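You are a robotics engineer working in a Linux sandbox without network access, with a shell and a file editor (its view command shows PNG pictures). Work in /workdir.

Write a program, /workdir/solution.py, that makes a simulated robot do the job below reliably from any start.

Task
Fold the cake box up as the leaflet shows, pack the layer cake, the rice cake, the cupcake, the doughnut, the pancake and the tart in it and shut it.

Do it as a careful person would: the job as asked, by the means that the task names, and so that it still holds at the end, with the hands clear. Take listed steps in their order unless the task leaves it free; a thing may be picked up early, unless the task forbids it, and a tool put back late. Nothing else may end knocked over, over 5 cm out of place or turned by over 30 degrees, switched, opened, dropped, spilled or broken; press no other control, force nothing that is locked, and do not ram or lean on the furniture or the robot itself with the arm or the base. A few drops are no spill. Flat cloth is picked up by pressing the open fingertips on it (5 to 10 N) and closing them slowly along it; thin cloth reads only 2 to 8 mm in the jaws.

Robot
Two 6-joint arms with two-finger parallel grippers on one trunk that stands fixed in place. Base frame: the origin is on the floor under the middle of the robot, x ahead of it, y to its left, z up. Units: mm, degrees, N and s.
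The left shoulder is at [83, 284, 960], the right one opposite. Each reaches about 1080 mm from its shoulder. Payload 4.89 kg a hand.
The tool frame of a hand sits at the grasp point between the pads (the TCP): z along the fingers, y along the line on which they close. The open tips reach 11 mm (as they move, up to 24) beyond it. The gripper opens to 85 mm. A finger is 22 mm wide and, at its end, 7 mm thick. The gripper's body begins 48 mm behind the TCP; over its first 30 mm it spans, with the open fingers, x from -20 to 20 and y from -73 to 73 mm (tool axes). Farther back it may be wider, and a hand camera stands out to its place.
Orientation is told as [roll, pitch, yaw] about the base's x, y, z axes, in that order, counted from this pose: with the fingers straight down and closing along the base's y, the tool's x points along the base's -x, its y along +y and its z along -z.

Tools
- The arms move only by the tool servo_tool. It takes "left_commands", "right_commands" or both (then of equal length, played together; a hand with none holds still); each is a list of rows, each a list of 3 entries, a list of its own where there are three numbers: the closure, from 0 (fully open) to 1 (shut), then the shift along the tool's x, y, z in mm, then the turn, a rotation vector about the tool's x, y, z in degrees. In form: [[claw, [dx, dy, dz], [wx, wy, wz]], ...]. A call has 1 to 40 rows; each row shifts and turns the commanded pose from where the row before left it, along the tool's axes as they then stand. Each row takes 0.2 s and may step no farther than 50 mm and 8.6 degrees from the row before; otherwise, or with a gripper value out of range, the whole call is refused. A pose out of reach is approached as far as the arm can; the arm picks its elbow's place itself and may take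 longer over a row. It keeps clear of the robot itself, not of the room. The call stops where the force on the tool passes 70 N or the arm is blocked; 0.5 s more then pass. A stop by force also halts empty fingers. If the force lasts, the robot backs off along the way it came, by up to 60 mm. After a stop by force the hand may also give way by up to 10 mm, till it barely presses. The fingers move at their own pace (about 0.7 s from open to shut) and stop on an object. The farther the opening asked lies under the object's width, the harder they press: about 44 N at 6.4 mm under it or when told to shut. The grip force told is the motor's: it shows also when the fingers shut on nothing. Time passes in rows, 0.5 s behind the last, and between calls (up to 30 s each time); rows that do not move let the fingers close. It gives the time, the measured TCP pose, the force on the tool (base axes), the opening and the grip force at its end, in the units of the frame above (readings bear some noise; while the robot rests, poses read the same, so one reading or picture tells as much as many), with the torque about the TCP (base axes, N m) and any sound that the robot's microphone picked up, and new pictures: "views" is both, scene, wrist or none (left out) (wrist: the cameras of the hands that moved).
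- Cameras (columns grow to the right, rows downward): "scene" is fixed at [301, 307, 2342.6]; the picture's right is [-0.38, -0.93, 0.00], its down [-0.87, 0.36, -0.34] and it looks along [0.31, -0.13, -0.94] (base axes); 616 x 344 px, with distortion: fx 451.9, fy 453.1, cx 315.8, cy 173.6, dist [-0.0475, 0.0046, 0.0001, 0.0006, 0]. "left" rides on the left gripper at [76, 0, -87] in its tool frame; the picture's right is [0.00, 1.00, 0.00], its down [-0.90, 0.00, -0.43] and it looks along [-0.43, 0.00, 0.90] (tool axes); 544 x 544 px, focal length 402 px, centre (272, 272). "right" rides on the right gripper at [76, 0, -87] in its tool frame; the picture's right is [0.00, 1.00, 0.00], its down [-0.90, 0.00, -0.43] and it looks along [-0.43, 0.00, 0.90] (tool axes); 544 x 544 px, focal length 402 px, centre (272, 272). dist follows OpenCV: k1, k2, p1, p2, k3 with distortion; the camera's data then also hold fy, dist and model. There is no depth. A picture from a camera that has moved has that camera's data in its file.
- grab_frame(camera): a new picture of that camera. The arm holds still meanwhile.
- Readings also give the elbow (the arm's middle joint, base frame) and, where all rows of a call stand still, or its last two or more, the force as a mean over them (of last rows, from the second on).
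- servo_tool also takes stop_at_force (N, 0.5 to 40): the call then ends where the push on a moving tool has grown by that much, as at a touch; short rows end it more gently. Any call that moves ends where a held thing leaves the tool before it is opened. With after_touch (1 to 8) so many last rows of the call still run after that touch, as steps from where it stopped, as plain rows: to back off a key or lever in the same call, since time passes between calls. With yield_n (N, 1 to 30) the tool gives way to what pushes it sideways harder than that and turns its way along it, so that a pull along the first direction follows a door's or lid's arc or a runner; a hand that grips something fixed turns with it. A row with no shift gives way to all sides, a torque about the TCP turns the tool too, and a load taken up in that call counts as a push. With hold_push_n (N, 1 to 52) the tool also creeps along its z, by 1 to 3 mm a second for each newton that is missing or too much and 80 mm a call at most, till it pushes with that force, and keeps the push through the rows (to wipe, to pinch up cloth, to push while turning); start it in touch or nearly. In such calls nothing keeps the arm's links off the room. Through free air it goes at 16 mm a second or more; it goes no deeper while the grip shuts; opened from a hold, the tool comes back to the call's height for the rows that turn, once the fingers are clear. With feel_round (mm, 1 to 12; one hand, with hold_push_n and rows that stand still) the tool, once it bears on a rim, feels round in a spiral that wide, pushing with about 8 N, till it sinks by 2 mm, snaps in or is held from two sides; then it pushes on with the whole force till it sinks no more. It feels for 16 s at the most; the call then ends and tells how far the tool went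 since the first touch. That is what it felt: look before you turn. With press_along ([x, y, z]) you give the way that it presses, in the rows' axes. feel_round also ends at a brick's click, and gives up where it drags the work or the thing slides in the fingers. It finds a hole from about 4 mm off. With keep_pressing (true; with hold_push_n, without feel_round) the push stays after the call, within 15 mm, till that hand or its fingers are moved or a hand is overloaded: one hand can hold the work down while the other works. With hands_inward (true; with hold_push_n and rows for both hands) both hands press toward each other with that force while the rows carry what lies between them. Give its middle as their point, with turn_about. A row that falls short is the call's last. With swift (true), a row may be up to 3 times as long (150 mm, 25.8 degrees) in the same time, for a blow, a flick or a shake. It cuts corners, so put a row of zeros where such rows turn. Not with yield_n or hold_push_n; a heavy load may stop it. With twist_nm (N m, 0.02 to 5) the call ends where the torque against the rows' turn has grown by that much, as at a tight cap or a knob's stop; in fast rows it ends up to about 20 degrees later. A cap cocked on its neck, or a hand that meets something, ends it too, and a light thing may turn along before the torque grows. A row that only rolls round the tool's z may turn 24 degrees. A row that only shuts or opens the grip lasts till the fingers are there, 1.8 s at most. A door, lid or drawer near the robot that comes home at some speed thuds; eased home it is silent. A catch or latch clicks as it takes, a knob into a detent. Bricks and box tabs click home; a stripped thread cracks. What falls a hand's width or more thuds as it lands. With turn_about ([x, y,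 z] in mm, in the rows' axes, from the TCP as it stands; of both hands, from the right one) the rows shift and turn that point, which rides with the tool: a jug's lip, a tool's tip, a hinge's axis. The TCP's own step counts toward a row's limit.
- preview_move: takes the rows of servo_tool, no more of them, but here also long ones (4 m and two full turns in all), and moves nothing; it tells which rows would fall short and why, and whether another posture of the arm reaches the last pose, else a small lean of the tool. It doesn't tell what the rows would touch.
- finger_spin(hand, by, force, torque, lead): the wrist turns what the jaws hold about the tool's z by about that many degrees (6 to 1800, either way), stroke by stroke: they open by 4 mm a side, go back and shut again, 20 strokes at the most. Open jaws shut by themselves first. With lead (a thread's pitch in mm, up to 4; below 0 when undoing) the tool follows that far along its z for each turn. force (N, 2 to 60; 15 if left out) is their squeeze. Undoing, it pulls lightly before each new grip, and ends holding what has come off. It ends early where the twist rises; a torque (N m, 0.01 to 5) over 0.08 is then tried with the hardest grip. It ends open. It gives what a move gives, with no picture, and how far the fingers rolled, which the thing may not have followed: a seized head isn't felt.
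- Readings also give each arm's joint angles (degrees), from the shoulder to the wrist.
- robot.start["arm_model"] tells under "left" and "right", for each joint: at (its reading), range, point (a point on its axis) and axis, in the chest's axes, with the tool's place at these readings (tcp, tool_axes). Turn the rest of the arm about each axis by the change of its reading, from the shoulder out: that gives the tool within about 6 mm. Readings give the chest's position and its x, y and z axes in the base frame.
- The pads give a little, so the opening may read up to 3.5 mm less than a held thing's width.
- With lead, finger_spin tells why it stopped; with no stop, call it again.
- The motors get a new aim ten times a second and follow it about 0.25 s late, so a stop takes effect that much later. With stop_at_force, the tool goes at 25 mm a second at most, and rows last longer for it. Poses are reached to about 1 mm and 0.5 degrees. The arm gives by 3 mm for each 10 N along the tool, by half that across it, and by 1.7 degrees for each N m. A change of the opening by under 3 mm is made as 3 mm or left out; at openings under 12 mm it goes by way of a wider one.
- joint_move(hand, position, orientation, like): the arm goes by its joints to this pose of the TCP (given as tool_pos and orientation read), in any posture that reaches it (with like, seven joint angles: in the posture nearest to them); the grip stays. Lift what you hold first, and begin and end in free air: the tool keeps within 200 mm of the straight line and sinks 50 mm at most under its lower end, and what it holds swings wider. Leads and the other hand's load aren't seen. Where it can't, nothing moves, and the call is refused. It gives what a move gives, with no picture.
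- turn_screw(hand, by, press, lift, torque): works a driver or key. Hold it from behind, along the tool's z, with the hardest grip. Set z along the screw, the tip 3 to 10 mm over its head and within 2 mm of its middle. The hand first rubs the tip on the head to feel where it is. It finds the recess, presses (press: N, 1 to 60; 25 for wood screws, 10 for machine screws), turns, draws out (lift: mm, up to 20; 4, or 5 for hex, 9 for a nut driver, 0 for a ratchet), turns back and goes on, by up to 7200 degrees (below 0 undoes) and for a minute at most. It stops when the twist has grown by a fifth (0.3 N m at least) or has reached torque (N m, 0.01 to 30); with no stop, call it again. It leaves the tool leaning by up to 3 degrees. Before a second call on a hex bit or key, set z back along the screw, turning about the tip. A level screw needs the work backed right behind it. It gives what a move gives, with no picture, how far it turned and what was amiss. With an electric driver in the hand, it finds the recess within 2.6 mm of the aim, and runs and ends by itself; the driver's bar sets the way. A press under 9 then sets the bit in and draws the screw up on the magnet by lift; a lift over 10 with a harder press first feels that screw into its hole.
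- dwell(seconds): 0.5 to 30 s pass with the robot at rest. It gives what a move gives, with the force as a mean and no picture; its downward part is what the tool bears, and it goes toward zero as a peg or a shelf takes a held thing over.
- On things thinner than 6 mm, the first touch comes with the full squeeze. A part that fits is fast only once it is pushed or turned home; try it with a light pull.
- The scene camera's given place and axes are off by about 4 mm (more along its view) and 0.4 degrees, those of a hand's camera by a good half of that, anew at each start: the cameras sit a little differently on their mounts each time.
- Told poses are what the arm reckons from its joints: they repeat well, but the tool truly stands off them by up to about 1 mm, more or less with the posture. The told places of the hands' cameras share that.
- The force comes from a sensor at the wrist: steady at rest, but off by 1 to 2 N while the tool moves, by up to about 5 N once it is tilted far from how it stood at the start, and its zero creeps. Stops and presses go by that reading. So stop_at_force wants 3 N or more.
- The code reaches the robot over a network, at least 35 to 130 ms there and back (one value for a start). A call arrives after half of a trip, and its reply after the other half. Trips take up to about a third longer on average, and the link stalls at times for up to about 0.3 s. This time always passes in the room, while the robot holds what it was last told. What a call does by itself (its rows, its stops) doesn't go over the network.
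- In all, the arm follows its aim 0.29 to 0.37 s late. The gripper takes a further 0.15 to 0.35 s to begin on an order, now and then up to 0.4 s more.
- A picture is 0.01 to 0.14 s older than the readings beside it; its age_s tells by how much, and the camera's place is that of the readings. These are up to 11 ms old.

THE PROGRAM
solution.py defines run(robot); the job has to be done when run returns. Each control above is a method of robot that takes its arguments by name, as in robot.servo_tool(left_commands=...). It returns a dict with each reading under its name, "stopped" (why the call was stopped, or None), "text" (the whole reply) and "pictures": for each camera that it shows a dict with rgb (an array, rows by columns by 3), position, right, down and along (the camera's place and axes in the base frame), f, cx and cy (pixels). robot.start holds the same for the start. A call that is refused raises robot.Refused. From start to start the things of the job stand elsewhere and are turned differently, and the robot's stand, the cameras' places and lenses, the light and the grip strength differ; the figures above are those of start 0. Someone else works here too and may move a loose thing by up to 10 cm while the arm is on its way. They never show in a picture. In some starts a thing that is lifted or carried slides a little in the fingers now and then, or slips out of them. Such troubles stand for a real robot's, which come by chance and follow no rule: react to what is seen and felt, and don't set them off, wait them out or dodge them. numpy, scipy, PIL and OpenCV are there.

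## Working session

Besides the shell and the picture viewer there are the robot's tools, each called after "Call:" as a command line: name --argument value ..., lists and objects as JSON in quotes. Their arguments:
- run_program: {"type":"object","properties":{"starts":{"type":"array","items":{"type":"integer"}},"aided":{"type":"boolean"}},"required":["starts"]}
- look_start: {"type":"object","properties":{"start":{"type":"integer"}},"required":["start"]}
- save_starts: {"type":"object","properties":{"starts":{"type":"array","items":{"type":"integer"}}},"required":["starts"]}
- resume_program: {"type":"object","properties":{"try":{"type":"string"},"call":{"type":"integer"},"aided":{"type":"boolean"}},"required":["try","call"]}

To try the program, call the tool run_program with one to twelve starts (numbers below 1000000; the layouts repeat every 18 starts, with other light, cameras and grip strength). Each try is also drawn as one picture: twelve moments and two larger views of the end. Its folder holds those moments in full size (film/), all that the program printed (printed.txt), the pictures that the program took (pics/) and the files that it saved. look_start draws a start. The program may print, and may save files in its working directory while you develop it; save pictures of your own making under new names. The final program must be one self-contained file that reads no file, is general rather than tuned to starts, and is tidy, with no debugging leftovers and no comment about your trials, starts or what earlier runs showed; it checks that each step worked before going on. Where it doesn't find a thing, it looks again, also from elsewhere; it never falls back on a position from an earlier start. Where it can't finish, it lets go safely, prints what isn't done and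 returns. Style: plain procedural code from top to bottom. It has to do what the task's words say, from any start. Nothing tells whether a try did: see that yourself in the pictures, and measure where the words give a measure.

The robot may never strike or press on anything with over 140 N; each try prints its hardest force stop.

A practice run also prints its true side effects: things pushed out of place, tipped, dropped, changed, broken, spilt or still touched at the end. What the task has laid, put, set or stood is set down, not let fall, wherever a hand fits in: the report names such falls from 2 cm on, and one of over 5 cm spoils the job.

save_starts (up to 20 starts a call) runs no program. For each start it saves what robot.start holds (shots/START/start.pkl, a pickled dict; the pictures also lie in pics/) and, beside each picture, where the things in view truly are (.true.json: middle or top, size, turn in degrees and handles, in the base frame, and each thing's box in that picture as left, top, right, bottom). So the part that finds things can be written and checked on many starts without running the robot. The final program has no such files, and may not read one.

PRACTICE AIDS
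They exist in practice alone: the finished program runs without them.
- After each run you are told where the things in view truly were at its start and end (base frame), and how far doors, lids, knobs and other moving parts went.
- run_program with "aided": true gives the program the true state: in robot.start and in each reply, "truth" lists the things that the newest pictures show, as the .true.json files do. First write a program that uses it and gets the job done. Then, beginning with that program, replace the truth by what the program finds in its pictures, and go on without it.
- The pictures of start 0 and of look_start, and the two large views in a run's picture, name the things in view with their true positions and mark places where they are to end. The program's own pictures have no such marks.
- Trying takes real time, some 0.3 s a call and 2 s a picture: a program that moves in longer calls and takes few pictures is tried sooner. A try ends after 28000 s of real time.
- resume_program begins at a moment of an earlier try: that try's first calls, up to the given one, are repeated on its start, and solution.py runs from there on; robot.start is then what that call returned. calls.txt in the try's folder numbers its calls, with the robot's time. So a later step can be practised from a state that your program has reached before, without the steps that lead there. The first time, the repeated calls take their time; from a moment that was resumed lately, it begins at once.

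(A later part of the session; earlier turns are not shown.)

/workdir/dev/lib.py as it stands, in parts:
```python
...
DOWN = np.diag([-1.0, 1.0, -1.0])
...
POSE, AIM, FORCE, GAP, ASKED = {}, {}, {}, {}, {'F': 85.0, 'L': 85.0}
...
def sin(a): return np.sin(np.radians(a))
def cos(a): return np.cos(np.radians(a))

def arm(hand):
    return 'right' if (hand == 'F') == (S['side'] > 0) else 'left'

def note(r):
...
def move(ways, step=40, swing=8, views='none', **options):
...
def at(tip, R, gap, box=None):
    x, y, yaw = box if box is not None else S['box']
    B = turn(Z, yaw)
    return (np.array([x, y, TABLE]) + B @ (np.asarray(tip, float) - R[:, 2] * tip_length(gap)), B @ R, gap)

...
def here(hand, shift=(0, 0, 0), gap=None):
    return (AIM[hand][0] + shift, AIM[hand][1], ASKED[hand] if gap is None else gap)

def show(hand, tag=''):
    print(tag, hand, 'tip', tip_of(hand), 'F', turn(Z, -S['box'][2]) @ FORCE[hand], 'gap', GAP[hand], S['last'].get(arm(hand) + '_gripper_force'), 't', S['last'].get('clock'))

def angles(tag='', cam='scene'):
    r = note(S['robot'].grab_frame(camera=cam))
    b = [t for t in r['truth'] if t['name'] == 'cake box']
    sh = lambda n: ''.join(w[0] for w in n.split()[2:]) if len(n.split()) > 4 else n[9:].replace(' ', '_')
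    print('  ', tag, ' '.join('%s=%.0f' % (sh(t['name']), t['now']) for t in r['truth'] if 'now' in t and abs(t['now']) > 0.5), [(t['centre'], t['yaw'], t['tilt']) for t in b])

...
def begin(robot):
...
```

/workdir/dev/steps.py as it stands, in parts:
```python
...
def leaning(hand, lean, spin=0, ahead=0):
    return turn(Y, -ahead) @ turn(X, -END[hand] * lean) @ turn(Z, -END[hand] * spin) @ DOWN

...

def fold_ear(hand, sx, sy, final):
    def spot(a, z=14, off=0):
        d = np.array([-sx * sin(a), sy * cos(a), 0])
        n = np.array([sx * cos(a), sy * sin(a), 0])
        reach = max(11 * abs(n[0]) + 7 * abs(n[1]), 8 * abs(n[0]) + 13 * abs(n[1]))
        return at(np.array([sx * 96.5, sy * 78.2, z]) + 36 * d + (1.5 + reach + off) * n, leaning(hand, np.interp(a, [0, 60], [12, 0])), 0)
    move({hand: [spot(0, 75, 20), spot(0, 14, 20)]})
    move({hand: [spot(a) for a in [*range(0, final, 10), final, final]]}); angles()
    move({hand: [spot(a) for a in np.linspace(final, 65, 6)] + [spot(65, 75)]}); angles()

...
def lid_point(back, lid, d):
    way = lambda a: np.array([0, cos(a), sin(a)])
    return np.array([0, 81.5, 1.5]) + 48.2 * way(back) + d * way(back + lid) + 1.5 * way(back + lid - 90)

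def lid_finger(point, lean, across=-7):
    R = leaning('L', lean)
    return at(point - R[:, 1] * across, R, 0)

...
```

View /workdir/start0/pics/000_scene.png

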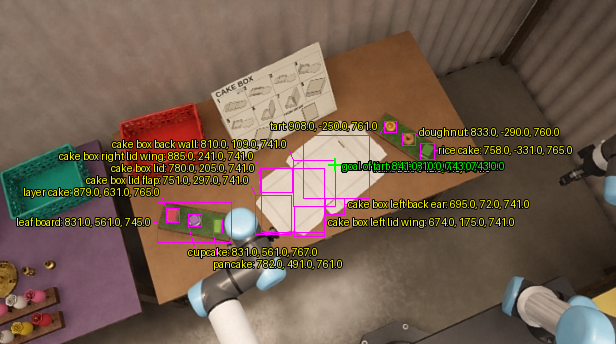

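View /workdir/runs/028_start0/film.png

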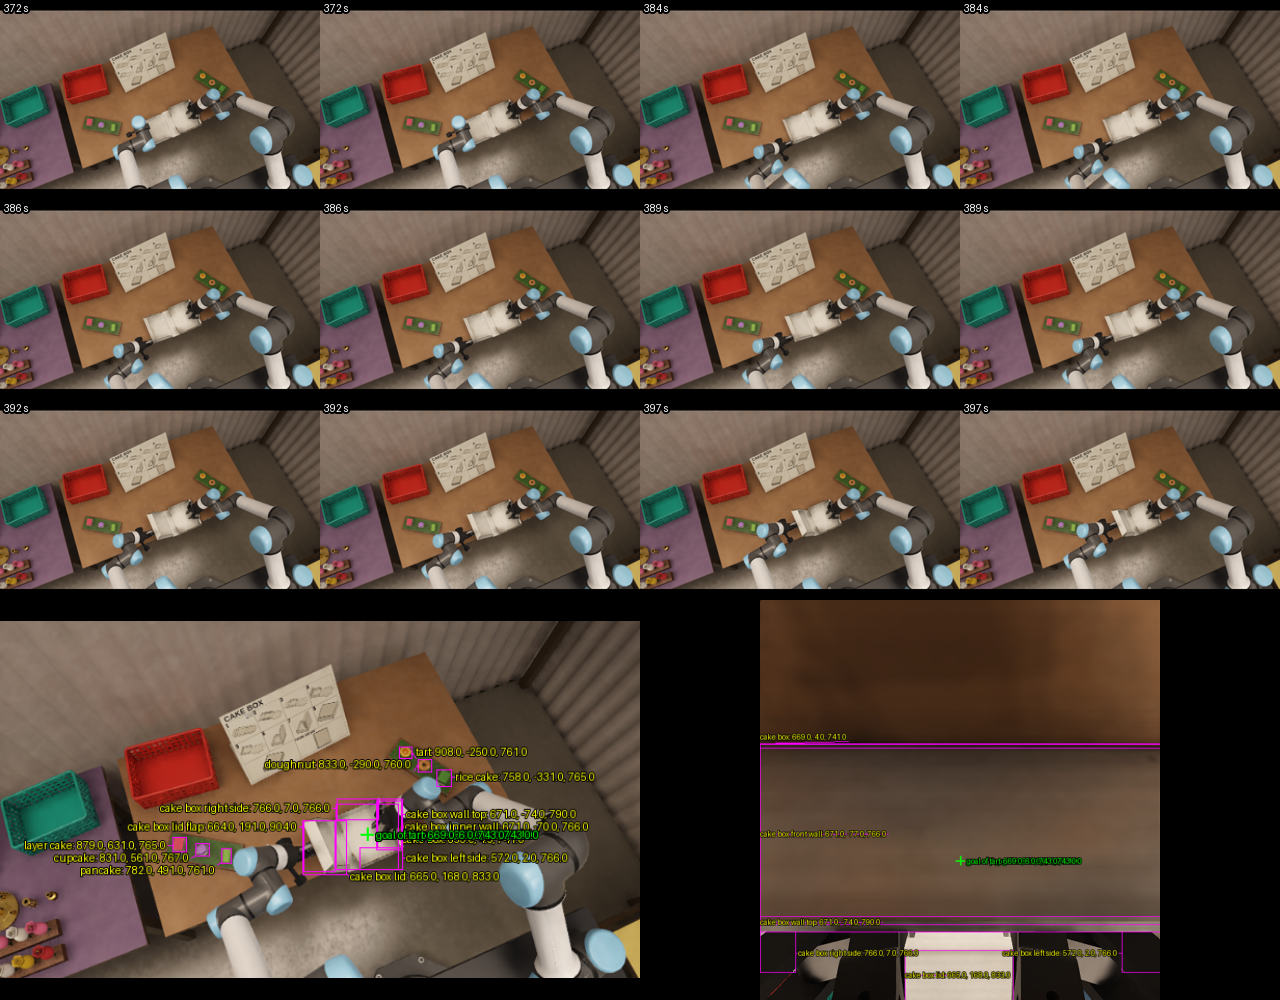

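```bash
cd /workdir; cat runs/026_start0/calls.txt | sed -n 140,205p | cut -c1-150; cat shots/0/pics/*scene*.true.json 2>/dev/null | head -c 2500; ls shots/0 shots/0/pics
```

```text
140 259.6 s grab_frame
141 261.8 s servo_tool
142 261.9 s grab_frame
143 263.6 s servo_tool
144 263.7 s grab_frame
145 265.2 s servo_tool
146 268.1 s servo_tool
147 269.4 s servo_tool
148 271.5 s servo_tool
149 275.2 s servo_tool
150 277.1 s servo_tool
151 279.6 s servo_tool
152 282.2 s servo_tool
153 283.4 s servo_tool
154 285.3 s servo_tool
155 287.6 s servo_tool
156 292.6 s servo_tool
157 292.7 s grab_frame
158 293.9 s servo_tool
159 294.0 s grab_frame
160 300.9 s servo_tool
161 306.5 s dwell
162 306.6 s grab_frame
163 308.9 s servo_tool
164 309.0 s grab_frame
165 312.0 s servo_tool
166 313.2 s servo_tool
167 314.8 s servo_tool
168 316.3 s servo_tool
169 320.6 s servo_tool
170 320.7 s grab_frame
171 321.8 s servo_tool
172 321.9 s grab_frame
173 328.9 s servo_tool
174 334.5 s dwell
175 334.6 s grab_frame
176 336.7 s servo_tool
177 336.8 s grab_frame
178 339.9 s servo_tool
179 341.1 s servo_tool
180 342.7 s servo_tool
181 344.7 s servo_tool
182 349.0 s servo_tool
183 349.1 s grab_frame
184 350.3 s servo_tool
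185 350.4 s grab_frame
186 357.5 s servo_tool
187 363.1 s dwell
188 363.2 s grab_frame
189 365.3 s servo_tool
190 365.4 s grab_frame
191 366.6 s servo_tool
192 367.6 s servo_tool
193 370.1 s servo_tool
194 371.9 s servo_tool
195 373.8 s servo_tool
196 377.6 s servo_tool
197 379.7 s servo_tool
198 382.6 s servo_tool
199 389.6 s servo_tool
200 389.7 s grab_frame
201 389.8 s grab_frame
202 392.7 s servo_tool
203 392.8 s grab_frame
204 394.2 s servo_tool
205 395.3 s servo_tool
{"time_s": 0.0, "things": [{"name": "cake box", "centre": [842.0, 8.0, 741.0], "size": [193.0, 163.0, 3.0], "yaw": 17.0, "tilt": 0, "foot_top_z": [740.0, 743.0], "box": [303, 135, 369, 198]}, {"name": "layer cake", "centre": [879.0, 631.0, 765.0], "size": [44.0, 34.0, 31.0], "yaw": 155.0, "tilt": 0, "foot_top_z": [750.0, 781.0], "box": [166, 208, 179, 222]}, {"name": "cake box inside", "top": [841.0, 10.0, 743.0], "size": [166.0, 126.0], "yaw": 17.0}, {"name": "rice cake", "centre": [758.0, -331.0, 765.0], "size": [44.0, 34.0, 31.0], "yaw": -52.0, "tilt": 0, "foot_top_z": [750.0, 781.0], "box": [420, 143, 434, 159]}, {"name": "cupcake", "centre": [831.0, 561.0, 767.0], "size": [43.0, 43.0, 35.0], "yaw": 143.0, "tilt": 0, "foot_top_z": [750.0, 785.0], "box": [188, 214, 201, 226]}, {"name": "doughnut", "centre": [833.0, -290.0, 760.0], "size": [48.0, 46.0, 20.0], "yaw": -64.0, "tilt": 0, "foot_top_z": [750.0, 770.0], "box": [402, 133, 415, 145]}, {"name": "pancake", "centre": [782.0, 491.0, 761.0], "size": [52.0, 30.0, 23.0], "yaw": 158.0, "tilt": 0, "foot_top_z": [750.0, 773.0], "box": [213, 219, 222, 233]}, {"name": "tart", "centre": [908.0, -250.0, 761.0], "size": [44.0, 44.0, 22.0], "yaw": -49.0, "tilt": 0, "foot_top_z": [750.0, 771.0], "box": [384, 121, 396, 132]}, {"name": "cake box lid flap", "centre":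 [751.0, 297.0, 741.0], "handles": [[748.0, 308.0, 741.0]], "moves": "turns", "axis": [0.95, 0.3, 0.0], "pivot": [757.0, 278.0, 741.0], "now": 0.0, "shut_open": [90.0, 0.0], "box": [255, 195, 291, 234]}, {"name": "cake box left lid wing", "centre": [674.0, 175.0, 741.0], "handles": [[658.0, 181.0, 741.0]], "moves": "turns", "axis": [-0.3, 0.95, 0.0], "pivot": [692.0, 178.0, 741.0], "now": 0.0, "shut_open": [90.0, 0.0], "box": [294, 206, 324, 236]}, {"name": "cake box lid", "centre": [780.0, 205.0, 741.0], "moves": "turns", "axis": [0.95, 0.3, 0.0], "pivot": [803.0, 132.0, 741.0], "now": 0.0, "shut_open": [90.0, 0.0], "box": [261, 168, 324, 232]}, {"name": "leaf board", "centre": [831.0, 561.0, 745.0], "size": [100.0, 270.0, 10.0], "yaw": 148.0, "tilt": 0, "foot_top_z": [740.0, 750.0], "box": [157, 202, 231, 242]}, {"name": "cake box right lid wing", "centre": [885.0, 241.0, 741.0], "handles": [[894.0, 255.0, 741.0]], "moves": "turns", "axis": [0.3, -0.95, 0.0], "pivot": [868.0, 233.0, 741.0], "now": 0.0, "shut_open": [90.0, 0.0], "box": [260, 168, 292, 192]}, {"name": "cake box left back ear", "centre": [695.0, 72.0, 741.0], "handles": [[698.0, 95.0, 741shots/0:
pics
start.pkl

shots/0/pics:
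000_left.json
000_left.png
000_left.true.json
000_right.json
000_right.png
000_right.true.json
000_scene.json
000_scene.png
000_scene.true.json
```

```bash
cd /workdir; cat > dev/run1.py <<'EOF'

def run(robot):
    begin(robot)
    corner = -83 * X
    for a, r in ((10, 181), (20, 178), (30, 172), (38, 160), (45, 140), (50, 115), (54, 90), (58, 65), (62, 48), (70, 42), (78, 40), (85, 38), (91, 38), (95, 38)):
        p = np.array([0, 81.5 + r * cos(a) + 1.5 * sin(a), 1.5 + r * sin(a) - 1.5 * cos(a)])
        move({'L': [lid_finger(p + corner * np.interp(a, [10, 45], [1, 0]), 48)]}, step=8, views='both' if a in (45, 62) else 'none'); show('L', a); angles()
    move({'L': [here('L', (0, 0, 0))] * 2}, views='both')
EOF
cat dev/lib.py dev/steps.py dev/run1.py > solution.py
```

```text
(no output)
```

Call:
resume_program --try "runs/027_start0" --call 198 --aided true

```text
start 0: the program ran to its end; ended at 404 s after 29 calls; force stops 0; side effects: kuih box is still touched; kuih box lid is still touched; picture: runs/029_start0/film.png
truly, at the start (base frame, mm): cake box middle [842.0, 8.0, 741.0], turned 17.0 degrees; layer cake middle [879.0, 631.0, 765.0], turned 155.0 degrees; cake box inside top [841.0, 10.0, 743.0], turned 17.0 degrees; rice cake middle [758.0, -331.0, 765.0], turned -52.0 degrees; cupcake middle [831.0, 561.0, 767.0], turned 143.0 degrees; doughnut middle [833.0, -290.0, 760.0], turned -64.0 degrees; pancake middle [782.0, 491.0, 761.0], turned 158.0 degrees; tart middle [908.0, -250.0, 761.0], turned -49.0 degrees; cake box lid flap middle [751.0, 297.0, 741.0], turned to 0.0 degrees (shut 90.0, open 0.0); cake box left lid wing middle [674.0, 175.0, 741.0], turned to 0.0 degrees (shut 90.0, open 0.0); cake box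 lid middle [780.0, 205.0, 741.0], turned to 0.0 degrees (shut 90.0, open 0.0); leaf board middle [831.0, 561.0, 745.0], turned 148.0 degrees; cake box right lid wing middle [885.0, 241.0, 741.0], turned to 0.0 degrees (shut 90.0, open 0.0); cake box left back ear middle [695.0, 72.0, 741.0], turned to 0.0 degrees (shut 90.0, open 0.0); cake box back wall middle [810.0, 109.0, 741.0], turned to -0.0 degrees (shut 90.0, open 0.0)
truly, at the end (base frame, mm): cake box middle [670.0, 4.0, 741.0], turned 1.0 degrees; layer cake middle [879.0, 631.0, 765.0], turned 155.0 degrees; rice cake middle [758.0, -331.0, 765.0], turned -52.0 degrees; cupcake middle [831.0, 561.0, 767.0], turned 143.0 degrees; doughnut middle [833.0, -290.0, 760.0], turned -64.0 degrees; pancake middle [782.0, 491.0, 761.0], turned 158.0 degrees; tart middle [908.0, -250.0, 761.0], turned -49.0 degrees; cake box inner wall middle [671.0, -71.0, 766.0], turned to 90.2 degrees (shut 90.0, open 0.0); cake box lid flap middle [671.0, -16.0, 808.0], turned to 101.4 degrees (shut 90.0, open 0.0); cake box front wall middle [671.0, -78.0, 766.0], turned to 89.4 degrees (shut 90.0, open 0.0); cake box back wall middle [669.0, 107.0, 753.0], turned to 27.9 degrees (shut 90.0, open 0.0); cake box wall top middle [671.0, -75.0, 790.0], turned to 88.9 degrees (shut 90.0, open 0.0); cake box lid middle [670.0, 58.0, 796.0], turned to 127.6 degrees (shut 90.0, open 0.0); cake box right side middle [767.0, 5.0, 766.0], turned to 89.1 degrees (shut 90.0, open 0.0); cake box left lid wing middle [584.0, 47.0, 781.0], turned to 109.5 degrees (shut 90.0, open 0.0); cake box left side middle [574.0, 3.0, 766.0], turned to 89.1 degrees (shut 90.0, open 0.0)
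truly, parts that move: cake box lid flap turns from 90 (shut) to 0 (open) degrees: 0 at the start, 0 to 101.5 on the way, 101.4 at the end; cake box left lid wing turns from 90 (shut) to 0 (open) degrees: 0 at the start, 0 to 109.5 on the way, 109.5 at the end; cake box lid turns from 90 (shut) to 0 (open) degrees: 0 at the start, 0 to 127.6 on the way, 127.6 at the end; cake box right lid wing turns from 90 (shut) to 0 (open) degrees: 0 at the start, 0 to 99.9 on the way, 99.8 at the end; cake box left back ear turns from 90 (shut) to 0 (open) degrees: 0 at the start, 0 to 80.8 on the way, 80.8 at the end; cake box back wall turns from 90 (shut) to 0 (open) degrees: -0 at the start, -0 to 27.9 on the way, 27.9 at the end; cake box inner wall turns from 90 (shut) to 0 (open) degrees: 90.2 at the start, 90.2 to 90.2 on the way, 90.2 at the end; cake box front wall turns from 90 (shut) to 0 (open) degrees: 89.4 at the start, 89.4 to 89.4 on the way, 89.4 at the end
98 lid=13 right_side=89 left_side=89 [([669.0, 4.0, 741.0], 2.0, 0)]
30 L tip [-36.2 236.7  81.8] F [-2.5  3.8  2.2] gap 0.0 35.7 t 388.0
    inner_wall=90 front_wall=89 wall_top=89 lid_flap=101 lid=20 llw=98 right_side=89 left_side=89 [([669.0, 4.0, 741.0], 1.0, 0)]
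38 L tip [-17.  213.3  93.5] F [0.3 0.8 0.7] gap 0.0 35.2 t 389.8
    inner_wall=90 lid_flap=101 front_wall=89 wall_top=89 lid=27 llw=98 right_side=89 left_side=89 [([670.0, 4.0, 741.0], 1.0, 0)]
45 L tip [  0.1 187.4  95.8] F [0.4 2.2 3.5] gap 0.0 35.5 t 391.4
    inner_wall=90 front_wall=89 lid_flap=101 wall_top=89 lid=50 llw=98 right_side=89 left_side=89 [([670.0, 4.0, 741.0], 1.0, 0)]
50 L tip [ -0.1 161.4  84.3] F [0.6 1.  1.3] gap 0.0 35.2 t 393.1
    lid=57 inner_wall=90 front_wall=89 wall_top=89 lid_flap=101 llw=98 rlw=100 right_side=89 [([670.0, 4.0, 741.0], 1.0, 0)]
54 L tip [ -0.4 141.3  68.8] F [0.9 3.  2.3] gap 0.0 35.1 t 394.7
    lid=66 inner_wall=90 front_wall=89 wall_top=89 lid_flap=101 back_wall=17 llw=98 right_side=89 [([670.0, 4.0, 741.0], 1.0, 0)]
58 L tip [ -0.1 122.7  52.2] F [1.6 2.8 4.3] gap 0.0 35.9 t 396.4
    lid=92 inner_wall=90 front_wall=89 wall_top=89 back_wall=11 llw=98 right_side=89 left_side=89 [([670.0, 4.0, 741.0], 1.0, 0)]
62 L tip [ -0.1 111.5  40.5] F [-0.4  4.7  5.8] gap 0.0 35.1 t 397.8
    inner_wall=90 lid=117 front_wall=89 wall_top=89 back_wall=3 llw=108 right_side=89 left_side=89 [([670.0, 4.0, 741.0], 1.0, 0)]
70 L tip [ -0.1 103.1  37.4] F [-0.6  3.5  4.2] gap 0.0 33.9 t 399.0
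    inner_wall=90 lid=127 front_wall=89 wall_top=89 back_wall=6 lid_flap=101 llw=109 right_side=89 left_side=89 [([670.0, 4.0, 741.0], 1.0, 0)]
78 L tip [-0.4 98.6 39.3] F [-2.5  9.5  9.4] gap 0.0 33.8 t 400.1
    inner_wall=90 front_wall=89 lid=127 wall_top=89 back_wall=12 lid_flap=101 llw=109 right_side=89 left_side=89 [([670.0, 4.0, 741.0], 1.0, 0)]
85 L tip [-0.4 94.9 40.7] F [-4.2 11.6 15.9] gap 0.0 35.4 t 401.1
    inner_wall=90 front_wall=89 wall_top=89 lid=128 back_wall=18 lid_flap=101 llw=109 right_side=89 left_side=89 [([670.0, 4.0, 741.0], 1.0, 0)]
91 L tip [-0.2 91.6 41.8] F [-5.1 11.1 18. ] gap 0.0 35.7 t 402.1
    inner_wall=90 front_wall=89 wall_top=89 back_wall=23 lid=128 lid_flap=101 llw=109 right_side=89 left_side=89 [([670.0, 4.0, 741.0], 1.0, 0)]
95 L tip [-0.1 88.1 42.2] F [-4.9 10.5 19.9] gap 0.0 35.2 t 403.1
    inner_wall=90 lid_flap=101 front_wall=89 back_wall=28 wall_top=89 lid=128 right_side=89 llw=109 left_side=89 [([670.0, 4.0, 741.0], 1.0, 0)]
```

```bash
cd /workdir; python - <<'EOF'
s=open('dev/steps.py').read()
s=s.replace("def fold_ear(hand, sx, sy, final):","def fold_ear(hand, sx, sy, final, wait=0):")
s=s.replace("    move({hand: [spot(a) for a in [*range(0, final, 10), final, final]]}); angles()\n","    move({hand: [spot(a) for a in [*range(0, final, 10), final, final]] + [spot(final)] * (5 * wait)}); angles()\n")
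open('dev/steps.py','w').write(s)
EOF
cat > dev/run1.py <<'EOF'

def refold_ear(hand, sx, sy, final, wait):
    def spot(a, z=14, off=0):
        d = np.array([-sx * sin(a), sy * cos(a), 0])
        n = np.array([sx * cos(a), sy * sin(a), 0])
        reach = max(11 * abs(n[0]) + 7 * abs(n[1]), 8 * abs(n[0]) + 13 * abs(n[1]))
        return at(np.array([sx * 96.5, sy * 78.2, z]) + 36 * d + (1.5 + reach + off) * n, DOWN, 0)
    move({hand: [spot(70, 110, 10), spot(70, 14, 10)]})
    move({hand: [spot(a) for a in [*range(70, final, 10), final, final]] + [spot(final)] * (5 * wait)}); show(hand); angles()
    move({hand: [spot(a) for a in np.linspace(final, 65, 6)] + [spot(65, 110)]}); angles()

def run(robot):
    begin(robot)
    for sx in (1, -1):
        refold_ear('L', sx, 1, 168, 5)
    corner = -83 * X
    start = corner + [0, 306, -12]
    move({'L': [lid_finger(start + 130 * Z, 45), lid_finger(start + 20 * Z, 45)]})
    move({'L': [lid_finger(start - 8 * Z, 45)]}, step=4, stop_at_force=6); show('L', 'low')
    move({'L': [lid_finger(corner + [0, 277, -20], 45), lid_finger(corner + [0, 264, 0], 45)]}, step=5, stop_at_force=15); show('L', 'under')
    for a in range(10, 101, 10):
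        p = np.array([0, 81.5 + 176 * cos(a) + 1.5 * sin(a), 1.5 + 176 * sin(a) - 1.5 * cos(a)])
        move({'L': [lid_finger(p + corner * np.interp(a, [10, 45], [1, 0]), 45)]}, step=8); show('L', a); angles()
EOF
cat dev/lib.py dev/steps.py dev/run1.py > solution.py
```

```text
(no output)
```

Call:
resume_program --try "runs/026_start0" --call 195 --aided true

```text
start 0: the program ran to its end; ended at 426 s after 33 calls; force stops 0; side effects: kuih box is still touched; kuih box lid is still touched; picture: runs/030_start0/film.png
truly, at the start (base frame, mm): cake box middle [842.0, 8.0, 741.0], turned 17.0 degrees; layer cake middle [879.0, 631.0, 765.0], turned 155.0 degrees; cake box inside top [841.0, 10.0, 743.0], turned 17.0 degrees; rice cake middle [758.0, -331.0, 765.0], turned -52.0 degrees; cupcake middle [831.0, 561.0, 767.0], turned 143.0 degrees; doughnut middle [833.0, -290.0, 760.0], turned -64.0 degrees; pancake middle [782.0, 491.0, 761.0], turned 158.0 degrees; tart middle [908.0, -250.0, 761.0], turned -49.0 degrees; cake box lid flap middle [751.0, 297.0, 741.0], turned to 0.0 degrees (shut 90.0, open 0.0); cake box left lid wing middle [674.0, 175.0, 741.0], turned to 0.0 degrees (shut 90.0, open 0.0); cake box lid middle [780.0, 205.0, 741.0], turned to 0.0 degrees (shut 90.0, open 0.0); leaf board middle [831.0, 561.0, 745.0], turned 148.0 degrees; cake box right lid wing middle [885.0, 241.0, 741.0], turned to 0.0 degrees (shut 90.0, open 0.0); cake box left back ear middle [695.0, 72.0, 741.0], turned to 0.0 degrees (shut 90.0, open 0.0); cake box back wall middle [810.0, 109.0, 741.0], turned to -0.0 degrees (shut 90.0, open 0.0)
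truly, at the end (base frame, mm): cake box middle [669.0, 5.0, 741.0], turned 1.0 degrees; layer cake middle [879.0, 631.0, 765.0], turned 155.0 degrees; rice cake middle [758.0, -331.0, 765.0], turned -52.0 degrees; cupcake middle [831.0, 561.0, 767.0], turned 143.0 degrees; doughnut middle [833.0, -290.0, 760.0], turned -64.0 degrees; pancake middle [782.0, 491.0, 761.0], turned 158.0 degrees; tart middle [908.0, -250.0, 761.0], turned -49.0 degrees; cake box inner wall middle [671.0, -70.0, 766.0], turned to 90.2 degrees (shut 90.0, open 0.0); cake box front wall middle [672.0, -77.0, 766.0], turned to 89.4 degrees (shut 90.0, open 0.0); cake box lid flap middle [669.0, 31.0, 930.0], turned to 101.4 degrees (shut 90.0, open 0.0); cake box wall top middle [671.0, -74.0, 790.0], turned to 88.9 degrees (shut 90.0, open 0.0); cake box lid middle [668.0, 67.0, 864.0], turned to 12.9 degrees (shut 90.0, open 0.0); cake box right side middle [766.0, 7.0, 766.0], turned to 89.1 degrees (shut 90.0, open 0.0); cake box left side middle [573.0, 2.0, 766.0], turned to 89.1 degrees (shut 90.0, open 0.0); cake box left lid wing middle [579.0, 47.0, 863.0], turned to 98.3 degrees (shut 90.0, open 0.0); cake box right lid wing middle [757.0, 51.0, 863.0], turned to 99.8 degrees (shut 90.0, open 0.0)
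truly, parts that move: cake box lid flap turns from 90 (shut) to 0 (open) degrees: 0 at the start, 0 to 101.5 on the way, 101.4 at the end; cake box left lid wing turns from 90 (shut) to 0 (open) degrees: 0 at the start, 0 to 98.4 on the way, 98.3 at the end; cake box lid turns from 90 (shut) to 0 (open) degrees: 0 at the start, 0 to 13.1 on the way, 12.9 at the end; cake box right lid wing turns from 90 (shut) to 0 (open) degrees: 0 at the start, 0 to 99.9 on the way, 99.8 at the end; cake box left back ear turns from 90 (shut) to 0 (open) degrees: 0 at the start, 0 to 170.5 on the way, 170.5 at the end; cake box back wall turns from 90 (shut) to 0 (open) degrees: -0 at the start, -0 to -0 on the way, 0 at the end; cake box inner wall turns from 90 (shut) to 0 (open) degrees: 90.2 at the start, 90.2 to 90.2 on the way, 90.2 at the end; cake box front wall turns from 90 (shut) to 0 (open) degrees: 89.4 at the start, 89.4 to 89.4 on the way, 89.4 at the end
wall_top=89 right_side=89 left_side=89 lbe=80 rlw=100 [([669.0, 4.0, 741.0], 1.0, 0)]
 L tip [-76.   45.7  13.5] F [ 0.9 -0.7  0.3] gap 0.0 35.5 t 398.9
    inner_wall=90 front_wall=89 wall_top=89 left_side=89 right_side=89 rbe=98 llw=98 [([669.0, 4.0, 741.0], 1.0, 0)]
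    inner_wall=90 front_wall=89 wall_top=89 right_side=89 left_side=89 rbe=98 llw=98 [([669.0, 5.0, 741.0], 1.0, 0)]
low L tip [-82.5 311.  -25. ] F [ 1.3 -0.2  0.5] gap 0.0 35.2 t 406.3
under L tip [-83.2 269.   -5. ] F [0.8 1.5 0.4] gap 0.0 35.2 t 409.2
10 L tip [-83.  260.1  26.3] F [1.  2.1 0.7] gap 0.0 35.4 t 410.7
    inner_wall=90 front_wall=89 wall_top=89 llw=98 lid_flap=101 right_side=89 left_side=89 lid=9 [([669.0, 5.0, 741.0], 1.0, 0)]
20 L tip [-59.5 252.4  55.9] F [0.4 1.7 0.2] gap 0.0 35.5 t 412.6
    inner_wall=90 front_wall=89 wall_top=89 lid_flap=101 llw=98 lid=13 right_side=89 left_side=89 [([669.0, 5.0, 741.0], 1.0, 0)]
30 L tip [-36.1 239.3  83.2] F [0.8 0.6 0. ] gap 0.0 35.5 t 414.4
    inner_wall=90 front_wall=89 wall_top=89 lid_flap=101 lid=13 llw=98 right_side=89 left_side=89 [([669.0, 5.0, 741.0], 1.0, 0)]
40 L tip [-12.5 222.1 108.5] F [1.2 0.5 0.6] gap 0.0 35.0 t 416.2
    lid_flap=101 inner_wall=90 front_wall=89 wall_top=89 lid=12 right_side=89 left_side=89 llw=98 [([669.0, 5.0, 741.0], 1.0, 0)]
50 L tip [ -1.  200.7 129.8] F [ 0.5 -0.2  0. ] gap 0.0 35.4 t 418.0
    lid_flap=101 inner_wall=90 front_wall=89 wall_top=89 lid=12 right_side=89 left_side=89 llw=98 [([669.0, 5.0, 741.0], 1.0, 0)]
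60 L tip [ -0.3 175.6 147.9] F [0.8 0.2 0.2] gap 0.0 35.7 t 419.6
    lid_flap=101 inner_wall=90 front_wall=89 wall_top=89 lid=12 right_side=89 left_side=89 llw=98 [([669.0, 5.0, 741.0], 1.0, 0)]
70 L tip [ -1.1 148.1 160.5] F [-0.4  0.6  0.3] gap 0.0 35.6 t 421.3
    inner_wall=90 lid_flap=101 front_wall=89 wall_top=89 lid=11 right_side=89 left_side=89 llw=98 [([669.0, 5.0, 741.0], 1.0, 0)]
80 L tip [ -1.1 118.2 169.5] F [0.3 1.4 1. ] gap 0.0 35.1 t 422.9
    inner_wall=90 lid_flap=101 front_wall=89 wall_top=89 lid=11 right_side=89 left_side=89 llw=98 [([669.0, 5.0, 741.0], 1.0, 0)]
90 L tip [ -0.8  87.6 171.9] F [1.1 1.1 1.7] gap 0.0 35.3 t 424.6
    inner_wall=90 lid_flap=101 front_wall=89 wall_top=89 lid=10 right_side=89 left_side=89 llw=98 [([669.0, 5.0, 741.0], 1.0, 0)]
100 L tip [ -0.7  56.7 169.5] F [0.7 0.8 0.5] gap 0.0 35.1 t 426.2
    inner_wall=90 front_wall=89 lid_flap=101 wall_top=89 lid=13 right_side=89 left_side=89 llw=98 rlw=100 [([669.0, 5.0, 741.0], 1.0, 0)]
```

```bash
cd /workdir; cat runs/030_start0/printed.txt | cut -c1-170
```

```text
 L tip [75.1 45.5 13.9] F [-0.4 -0.4 -0.7] gap 0.0 35.5 t 385.9
    inner_wall=90 front_wall=89 wall_top=89 right_side=89 left_side=89 lbe=80 rlw=100 [([669.0, 4.0, 741.0], 2.0, 0)]
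    inner_wall=90 front_wall=89 wall_top=89 right_side=89 left_side=89 lbe=80 rlw=100 [([669.0, 4.0, 741.0], 1.0, 0)]
 L tip [-76.   45.7  13.5] F [ 0.9 -0.7  0.3] gap 0.0 35.5 t 398.9
    inner_wall=90 front_wall=89 wall_top=89 left_side=89 right_side=89 rbe=98 llw=98 [([669.0, 4.0, 741.0], 1.0, 0)]
    inner_wall=90 front_wall=89 wall_top=89 right_side=89 left_side=89 rbe=98 llw=98 [([669.0, 5.0, 741.0], 1.0, 0)]
low L tip [-82.5 311.  -25. ] F [ 1.3 -0.2  0.5] gap 0.0 35.2 t 406.3
under L tip [-83.2 269.   -5. ] F [0.8 1.5 0.4] gap 0.0 35.2 t 409.2
10 L tip [-83.  260.1  26.3] F [1.  2.1 0.7] gap 0.0 35.4 t 410.7
    inner_wall=90 front_wall=89 wall_top=89 llw=98 lid_flap=101 right_side=89 left_side=89 lid=9 [([669.0, 5.0, 741.0], 1.0, 0)]
20 L tip [-59.5 252.4  55.9] F [0.4 1.7 0.2] gap 0.0 35.5 t 412.6
    inner_wall=90 front_wall=89 wall_top=89 lid_flap=101 llw=98 lid=13 right_side=89 left_side=89 [([669.0, 5.0, 741.0], 1.0, 0)]
30 L tip [-36.1 239.3  83.2] F [0.8 0.6 0. ] gap 0.0 35.5 t 414.4
    inner_wall=90 front_wall=89 wall_top=89 lid_flap=101 lid=13 llw=98 right_side=89 left_side=89 [([669.0, 5.0, 741.0], 1.0, 0)]
40 L tip [-12.5 222.1 108.5] F [1.2 0.5 0.6] gap 0.0 35.0 t 416.2
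    lid_flap=101 inner_wall=90 front_wall=89 wall_top=89 lid=12 right_side=89 left_side=89 llw=98 [([669.0, 5.0, 741.0], 1.0, 0)]
50 L tip [ -1.  200.7 129.8] F [ 0.5 -0.2  0. ] gap 0.0 35.4 t 418.0
    lid_flap=101 inner_wall=90 front_wall=89 wall_top=89 lid=12 right_side=89 left_side=89 llw=98 [([669.0, 5.0, 741.0], 1.0, 0)]
60 L tip [ -0.3 175.6 147.9] F [0.8 0.2 0.2] gap 0.0 35.7 t 419.6
    lid_flap=101 inner_wall=90 front_wall=89 wall_top=89 lid=12 right_side=89 left_side=89 llw=98 [([669.0, 5.0, 741.0], 1.0, 0)]
70 L tip [ -1.1 148.1 160.5] F [-0.4  0.6  0.3] gap 0.0 35.6 t 421.3
    inner_wall=90 lid_flap=101 front_wall=89 wall_top=89 lid=11 right_side=89 left_side=89 llw=98 [([669.0, 5.0, 741.0], 1.0, 0)]
80 L tip [ -1.1 118.2 169.5] F [0.3 1.4 1. ] gap 0.0 35.1 t 422.9
    inner_wall=90 lid_flap=101 front_wall=89 wall_top=89 lid=11 right_side=89 left_side=89 llw=98 [([669.0, 5.0, 741.0], 1.0, 0)]
90 L tip [ -0.8  87.6 171.9] F [1.1 1.1 1.7] gap 0.0 35.3 t 424.6
    inner_wall=90 lid_flap=101 front_wall=89 wall_top=89 lid=10 right_side=89 left_side=89 llw=98 [([669.0, 5.0, 741.0], 1.0, 0)]
100 L tip [ -0.7  56.7 169.5] F [0.7 0.8 0.5] gap 0.0 35.1 t 426.2
    inner_wall=90 front_wall=89 lid_flap=101 wall_top=89 lid=13 right_side=89 left_side=89 llw=98 rlw=100 [([669.0, 5.0, 741.0], 1.0, 0)]
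```

```bash
cd /workdir; tail -3 runs/030_start0/calls.txt; cat > dev/run1.py <<'EOF'

def run(robot):
    begin(robot)
    move({'F': [here('F', (0, 0, 10)), here('F', (0, -40, 70)), here('F', (0, -110, 70))]})
    R = leaning('F', 45)
    move({'F': [at((0, -120, 20), R, 0), at((0, -90, 20), R, 0)]}); show('F')
    for part in ((15, 25, 35, 45, 50, 55, 60), (65, 70), (73, 76), (79, 82), (85, 88), (90, 92), (94,), (96,)):
        move({'L': [lid_finger(lid_point(91, a, 125), np.interp(a, [10, 70], [45, 0])) for a in part]}, step=5); show('L', part[-1]); angles(cam=arm('L'))
    move({'L': [here('L', (0, 0, 100))]}, step=10, views='both'); angles(cam=arm('L'))
    note(robot.dwell(seconds=5)); angles()
EOF
cat dev/lib.py dev/steps.py dev/run1.py > solution.py
```

```text
226 424.6 s grab_frame
227 426.2 s servo_tool
228 426.3 s grab_frame
```

Call:
resume_program --try "runs/030_start0" --call 228 --aided true

```text
start 0: the program ran to its end; ended at 457 s after 22 calls; force stops 0; side effects: none; picture: runs/031_start0/film.png
truly, at the start (base frame, mm): cake box middle [842.0, 8.0, 741.0], turned 17.0 degrees; layer cake middle [879.0, 631.0, 765.0], turned 155.0 degrees; cake box inside top [841.0, 10.0, 743.0], turned 17.0 degrees; rice cake middle [758.0, -331.0, 765.0], turned -52.0 degrees; cupcake middle [831.0, 561.0, 767.0], turned 143.0 degrees; doughnut middle [833.0, -290.0, 760.0], turned -64.0 degrees; pancake middle [782.0, 491.0, 761.0], turned 158.0 degrees; tart middle [908.0, -250.0, 761.0], turned -49.0 degrees; cake box lid flap middle [751.0, 297.0, 741.0], turned to 0.0 degrees (shut 90.0, open 0.0); cake box left lid wing middle [674.0, 175.0, 741.0], turned to 0.0 degrees (shut 90.0, open 0.0); cake box lid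 middle [780.0, 205.0, 741.0], turned to 0.0 degrees (shut 90.0, open 0.0); leaf board middle [831.0, 561.0, 745.0], turned 148.0 degrees; cake box right lid wing middle [885.0, 241.0, 741.0], turned to 0.0 degrees (shut 90.0, open 0.0); cake box left back ear middle [695.0, 72.0, 741.0], turned to 0.0 degrees (shut 90.0, open 0.0); cake box back wall middle [810.0, 109.0, 741.0], turned to -0.0 degrees (shut 90.0, open 0.0)
truly, at the end (base frame, mm): cake box middle [674.0, -181.0, 741.0], turned 1.0 degrees; layer cake middle [879.0, 631.0, 765.0], turned 155.0 degrees; rice cake middle [758.0, -331.0, 765.0], turned -52.0 degrees; cupcake middle [831.0, 561.0, 767.0], turned 143.0 degrees; doughnut middle [833.0, -290.0, 760.0], turned -64.0 degrees; pancake middle [782.0, 491.0, 761.0], turned 158.0 degrees; tart middle [908.0, -250.0, 761.0], turned -49.0 degrees; cake box back wall middle [673.0, -78.0, 754.0], turned to 30.4 degrees (shut 90.0, open 0.0); cake box left back ear middle [603.0, -108.0, 766.0], turned to 99.6 degrees (shut 90.0, open 0.0); cake box right back ear middle [743.0, -105.0, 766.0], turned to 97.1 degrees (shut 90.0, open 0.0); cake box lid flap middle [671.0, 62.0, 857.0], turned to 101.4 degrees (shut 90.0, open 0.0); cake box lid middle [672.0, 9.0, 804.0], turned to -0.5 degrees (shut 90.0, open 0.0); cake box left lid wing middle [583.0, 1.0, 821.0], turned to 98.3 degrees (shut 90.0, open 0.0); cake box left side middle [577.0, -182.0, 766.0], turned to 89.1 degrees (shut 90.0, open 0.0); cake box right lid wing middle [761.0, 3.0, 821.0], turned to 99.8 degrees (shut 90.0, open 0.0); cake box right side middle [771.0, -180.0, 766.0], turned to 89.1 degrees (shut 90.0, open 0.0)
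truly, parts that move: cake box lid flap turns from 90 (shut) to 0 (open) degrees: 0 at the start, 0 to 101.5 on the way, 101.4 at the end; cake box left lid wing turns from 90 (shut) to 0 (open) degrees: 0 at the start, 0 to 98.4 on the way, 98.3 at the end; cake box lid turns from 90 (shut) to 0 (open) degrees: 0 at the start, -0.5 to 13.1 on the way, -0.5 at the end; cake box right lid wing turns from 90 (shut) to 0 (open) degrees: 0 at the start, 0 to 99.9 on the way, 99.8 at the end; cake box left back ear turns from 90 (shut) to 0 (open) degrees: 0 at the start, 0 to 170.5 on the way, 99.6 at the end; cake box back wall turns from 90 (shut) to 0 (open) degrees: -0 at the start, -0 to 36.1 on the way, 30.4 at the end; cake box inner wall turns from 90 (shut) to 0 (open) degrees: 90.2 at the start, 90.2 to 90.2 on the way, 90.2 at the end; cake box front wall turns from 90 (shut) to 0 (open) degrees: 89.4 at the start, 89.4 to 89.4 on the way, 89.4 at the end
 F tip [ -0.1 -90.3  19.3] F [-1.1 -1.6 -1.9] gap 0.0 31.8 t 431.4
60 L tip [ -0.4 -21.1 111.1] F [1.1 0.2 0.2] gap 0.0 36.0 t 438.2
    back_wall=36 lid_flap=101 lbe=100 rbe=97 llw=98 rlw=100 left_side=89 [([674.0, -181.0, 741.0], 1.0, 0)]
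70 L tip [ -0.8 -30.3  92. ] F [ 0.   0.1 -0.1] gap 0.0 35.6 t 440.2
    back_wall=36 lbe=100 rbe=97 lid_flap=101 llw=98 rlw=100 left_side=89 [([674.0, -181.0, 741.0], 1.0, 0)]
76 L tip [ -0.5 -34.2  79.8] F [-0.2  0.6 -0.5] gap 0.0 36.0 t 441.8
    back_wall=36 lbe=100 rbe=97 lid_flap=101 llw=98 rlw=100 left_side=89 [([674.0, -181.0, 741.0], 1.0, 0)]
82 L tip [ -0.3 -36.2  66.5] F [ 0.5 -0.2 -0.4] gap 0.0 35.4 t 443.5
    back_wall=36 lbe=100 rbe=97 llw=98 lid_flap=101 rlw=100 left_side=89 [([674.0, -181.0, 741.0], 1.0, 0)]
88 L tip [ -0.6 -37.1  53.8] F [-0.5  0.7  0.5] gap 0.0 35.2 t 445.1
    back_wall=36 lbe=100 rbe=97 llw=98 rlw=100 lid_flap=101 left_side=89 [([674.0, -181.0, 741.0], 1.0, 0)]
92 L tip [ -0.7 -37.2  45. ] F [0.4 0.2 0.6] gap 0.0 35.5 t 446.3
    back_wall=31 lbe=100 rbe=97 llw=98 rlw=100 lid_flap=101 left_side=89 [([674.0, -181.0, 742.0], 1.0, 0)]
94 L tip [ -0.4 -37.1  40.2] F [ 0.2 -0.9  0.6] gap 0.0 34.9 t 447.4
    back_wall=30 lbe=100 rbe=97 llw=98 rlw=100 lid_flap=101 left_side=89 [([674.0, -181.0, 745.0], 1.0, 3)]
96 L tip [ -0.4 -37.1  36.3] F [0.7 0.6 0.9] gap 0.0 35.5 t 448.4
    back_wall=30 lbe=100 rbe=97 llw=98 rlw=100 lid_flap=101 left_side=89 [([674.0, -180.0, 749.0], 1.0, 5)]
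    back_wall=30 lbe=100 rbe=97 lid_flap=101 llw=98 left_side=89 rlw=100 right_side=89 [([674.0, -181.0, 741.0], 1.0, 0)]
    back_wall=30 lbe=100 rbe=97 lid_flap=101 llw=98 left_side=89 rlw=100 right_side=89 [([674.0, -181.0, 741.0], 1.0, 0)]
```

```bash
cd /workdir; cat > dev/run1.py <<'EOF'

def run(robot):
    begin(robot)
    def polar(a, r):
        return np.array([0, 81.5 + r * cos(a) + 1.5 * sin(a), 1.5 + r * sin(a) - 1.5 * cos(a)])
    note(robot.dwell(seconds=5))
    move({'L': [lid_finger(polar(a, 176), 45) for a in range(95, 29, -5)]}); angles()
    move({'F': [here('F', -AIM['F'][1][:, 2] * 100)]}); angles()
    R = leaning('F', 45)
    move({'F': [at((0, -130, 100), R, 0), at((0, -120, 20), R, 0), at((0, -90, 20), R, 0)]}); show('F')
    move({'L': [lid_finger(polar(a, np.interp(a, [50, 85], [176, 110])), 45) for a in range(30, 91, 5)]}); angles()
    for part in ((10, 15, 20, 25, 30), (35, 45, 50, 55, 60), (65, 70), (73, 76), (79, 82), (85, 88), (90, 92), (94,), (96,)):
        move({'L': [lid_finger(lid_point(91, a, np.interp(a, [30, 70], [62, 110])), np.interp(a, [10, 70], [45, 0])) for a in part]}, step=5); show('L', part[-1]); angles()
    move({'L': [here('L', (0, 0, 100))]}, step=10, views='both'); angles(cam=arm('L'))
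    note(robot.dwell(seconds=5)); angles()
EOF
cat dev/lib.py dev/steps.py dev/run1.py > solution.py
```

```text
(no output)
```

Call:
resume_program --try "runs/030_start0" --call 228 --aided true

```text
start 0: the program ran to its end; ended at 470 s after 30 calls; force stops 0; side effects: kuih box front is still touched; kuih box lid is still touched; picture: runs/032_start0/film.png
truly, at the start (base frame, mm): cake box middle [842.0, 8.0, 741.0], turned 17.0 degrees; layer cake middle [879.0, 631.0, 765.0], turned 155.0 degrees; cake box inside top [841.0, 10.0, 743.0], turned 17.0 degrees; rice cake middle [758.0, -331.0, 765.0], turned -52.0 degrees; cupcake middle [831.0, 561.0, 767.0], turned 143.0 degrees; doughnut middle [833.0, -290.0, 760.0], turned -64.0 degrees; pancake middle [782.0, 491.0, 761.0], turned 158.0 degrees; tart middle [908.0, -250.0, 761.0], turned -49.0 degrees; cake box lid flap middle [751.0, 297.0, 741.0], turned to 0.0 degrees (shut 90.0, open 0.0); cake box left lid wing middle [674.0, 175.0, 741.0], turned to 0.0 degrees (shut 90.0, open 0.0); cake box lid middle [780.0, 205.0, 741.0], turned to 0.0 degrees (shut 90.0, open 0.0); leaf board middle [831.0, 561.0, 745.0], turned 148.0 degrees; cake box right lid wing middle [885.0, 241.0, 741.0], turned to 0.0 degrees (shut 90.0, open 0.0); cake box left back ear middle [695.0, 72.0, 741.0], turned to 0.0 degrees (shut 90.0, open 0.0); cake box back wall middle [810.0, 109.0, 741.0], turned to -0.0 degrees (shut 90.0, open 0.0)
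truly, at the end (base frame, mm): cake box middle [669.0, 2.0, 741.0], turned 1.0 degrees; layer cake middle [879.0, 631.0, 765.0], turned 155.0 degrees; rice cake middle [758.0, -331.0, 765.0], turned -52.0 degrees; cupcake middle [831.0, 561.0, 767.0], turned 143.0 degrees; doughnut middle [833.0, -290.0, 760.0], turned -64.0 degrees; pancake middle [782.0, 491.0, 761.0], turned 158.0 degrees; tart middle [908.0, -250.0, 761.0], turned -49.0 degrees; cake box front wall middle [671.0, -80.0, 766.0], turned to 89.4 degrees (shut 90.0, open 0.0); cake box wall top middle [671.0, -76.0, 790.0], turned to 88.9 degrees (shut 90.0, open 0.0); cake box inner wall middle [671.0, -73.0, 766.0], turned to 90.3 degrees (shut 90.0, open 0.0); cake box lid flap middle [670.0, -40.0, 864.0], turned to 101.2 degrees (shut 90.0, open 0.0); cake box left front ear middle [603.0, -77.0, 766.0], turned to 89.6 degrees (shut 90.0, open 0.0); cake box lid middle [669.0, 30.0, 836.0], turned to 61.1 degrees (shut 90.0, open 0.0); cake box left lid wing middle [580.0, 15.0, 823.0], turned to 98.2 degrees (shut 90.0, open 0.0); cake box right lid wing middle [758.0, 18.0, 823.0], turned to 99.8 degrees (shut 90.0, open 0.0); cake box left side middle [573.0, 1.0, 766.0], turned to 90.0 degrees (shut 90.0, open 0.0)
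truly, parts that move: cake box lid flap turns from 90 (shut) to 0 (open) degrees: 0 at the start, 0 to 101.4 on the way, 101.2 at the end; cake box left lid wing turns from 90 (shut) to 0 (open) degrees: 0 at the start, 0 to 98.3 on the way, 98.2 at the end; cake box lid turns from 90 (shut) to 0 (open) degrees: 0 at the start, 0 to 92 on the way, 61.1 at the end; cake box right lid wing turns from 90 (shut) to 0 (open) degrees: 0 at the start, 0 to 99.8 on the way, 99.8 at the end; cake box left back ear turns from 90 (shut) to 0 (open) degrees: 0 at the start, 0 to 100.1 on the way, 100.1 at the end; cake box back wall turns from 90 (shut) to 0 (open) degrees: -0 at the start, -0 to 90.9 on the way, 90.9 at the end; cake box inner wall turns from 90 (shut) to 0 (open) degrees: 90.2 at the start, 90.2 to 90.3 on the way, 90.3 at the end; cake box front wall turns from 90 (shut) to 0 (open) degrees: 89.4 at the start, 89.4 to 89.4 on the way, 89.4 at the end
ide=89 left_side=89 rlw=100 [([670.0, 5.0, 741.0], 1.0, 0)]
    wall_top=89 lid_flap=101 front_wall=89 inner_wall=90 rlw=100 llw=98 left_side=89 right_side=89 [([670.0, 3.0, 741.0], 1.0, 0)]
 F tip [ -0.2 -89.6  19.8] F [-1.5 -2.  -0.9] gap 0.0 31.6 t 440.9
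    lid=5 front_wall=89 wall_top=89 inner_wall=90 lid_flap=101 llw=98 back_wall=85 lbe=100 [([670.0, 2.0, 742.0], 1.0, 0)]
30 L tip [  0.8  56.5 100.4] F [1.2 1.8 2.7] gap 0.0 35.4 t 447.2
    front_wall=89 lid=26 wall_top=89 inner_wall=90 lid_flap=101 back_wall=91 llw=98 lbe=100 left_side=89 [([670.0, 1.0, 742.0], 1.0, 0)]
60 L tip [ 0.7  2.6 97.5] F [0.4 0.8 1.4] gap 0.0 35.2 t 451.3
    front_wall=89 wall_top=89 lid=59 lid_flap=101 llw=98 back_wall=91 lbe=100 left_side=89 right_side=89 [([670.0, 2.0, 741.0], 1.0, 0)]
70 L tip [  0.3 -15.5  86.7] F [-0.2  1.1  1. ] gap 0.0 35.3 t 453.3
    front_wall=89 wall_top=89 lid=69 lid_flap=101 llw=98 back_wall=91 left_side=89 right_side=89 lbe=100 [([669.0, 2.0, 741.0], 1.0, 0)]
76 L tip [ -0.  -19.   75.7] F [-0.5 -0.1  1.6] gap 0.0 35.1 t 454.9
    front_wall=89 wall_top=89 lid=76 lid_flap=101 llw=98 left_side=89 back_wall=91 right_side=89 lbe=100 [([669.0, 2.0, 741.0], 1.0, 0)]
82 L tip [  0.2 -22.2  64.4] F [-0.1 -1.2  1. ] gap 0.0 35.4 t 456.6
    front_wall=89 wall_top=89 lid_flap=101 lid=82 llw=98 left_side=89 right_side=89 back_wall=91 lbe=100 [([670.0, 2.0, 741.0], 1.0, 0)]
88 L tip [  0.6 -23.   52.9] F [-0.9 -0.4  0.7] gap 0.0 35.4 t 458.2
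    front_wall=89 wall_top=89 lid_flap=101 lid=88 llw=98 left_side=89 right_side=89 back_wall=91 lbe=100 [([670.0, 2.0, 741.0], 1.0, 0)]
92 L tip [  0.8 -23.1  47.5] F [-1.7  1.   3.7] gap 0.0 34.0 t 459.4
    front_wall=89 wall_top=89 lid=91 lid_flap=101 llw=98 left_side=90 right_side=90 back_wall=91 lbe=100 [([670.0, 2.0, 741.0], 1.0, 0)]
94 L tip [  1.  -23.1  45.9] F [-0.3 -0.3  7.9] gap 0.0 34.1 t 460.4
    front_wall=89 wall_top=89 lid=92 lid_flap=101 llw=98 left_side=90 right_side=90 back_wall=91 lbe=100 [([670.0, 2.0, 741.0], 1.0, 0)]
96 L tip [  1.  -23.1  45.7] F [-2.2  0.9 15.1] gap 0.0 33.6 t 461.5
    front_wall=89 wall_top=89 lid=92 lid_flap=101 llw=98 left_side=90 right_side=90 back_wall=91 lbe=100 [([670.0, 2.0, 741.0], 1.0, 0)]
    front_wall=89 wall_top=89 inner_wall=90 lid_flap=101 lfe=90 lid=61 llw=98 left_side=90 right_side=90 [([669.0, 2.0, 741.0], 1.0, 0)]
    front_wall=89 wall_top=89 inner_wall=90 lid_flap=101 lfe=90 lid=61 llw=98 left_side=90 right_side=90 [([669.0, 2.0, 741.0], 1.0, 0)]
```

```bash
cd /workdir; grep -n '!' runs/032_start0/printed.txt; cat runs/032_start0/calls.txt | tail -32
```

```text
227 426.2 s servo_tool
228 426.3 s grab_frame
229 431.9 s dwell
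230 435.4 s servo_tool
231 435.5 s grab_frame
232 436.9 s servo_tool
233 436.9 s grab_frame
234 440.9 s servo_tool
235 444.2 s servo_tool
236 444.3 s grab_frame
237 447.2 s servo_tool
238 447.3 s grab_frame
239 451.3 s servo_tool
240 451.4 s grab_frame
241 453.3 s servo_tool
242 453.4 s grab_frame
243 454.9 s servo_tool
244 455.0 s grab_frame
245 456.6 s servo_tool
246 456.6 s grab_frame
247 458.2 s servo_tool
248 458.3 s grab_frame
249 459.4 s servo_tool
250 459.5 s grab_frame
251 460.4 s servo_tool
252 460.5 s grab_frame
253 461.5 s servo_tool
254 461.6 s grab_frame
255 464.3 s servo_tool
256 464.4 s grab_frame
257 470.0 s dwell
258 470.1 s grab_frame
```

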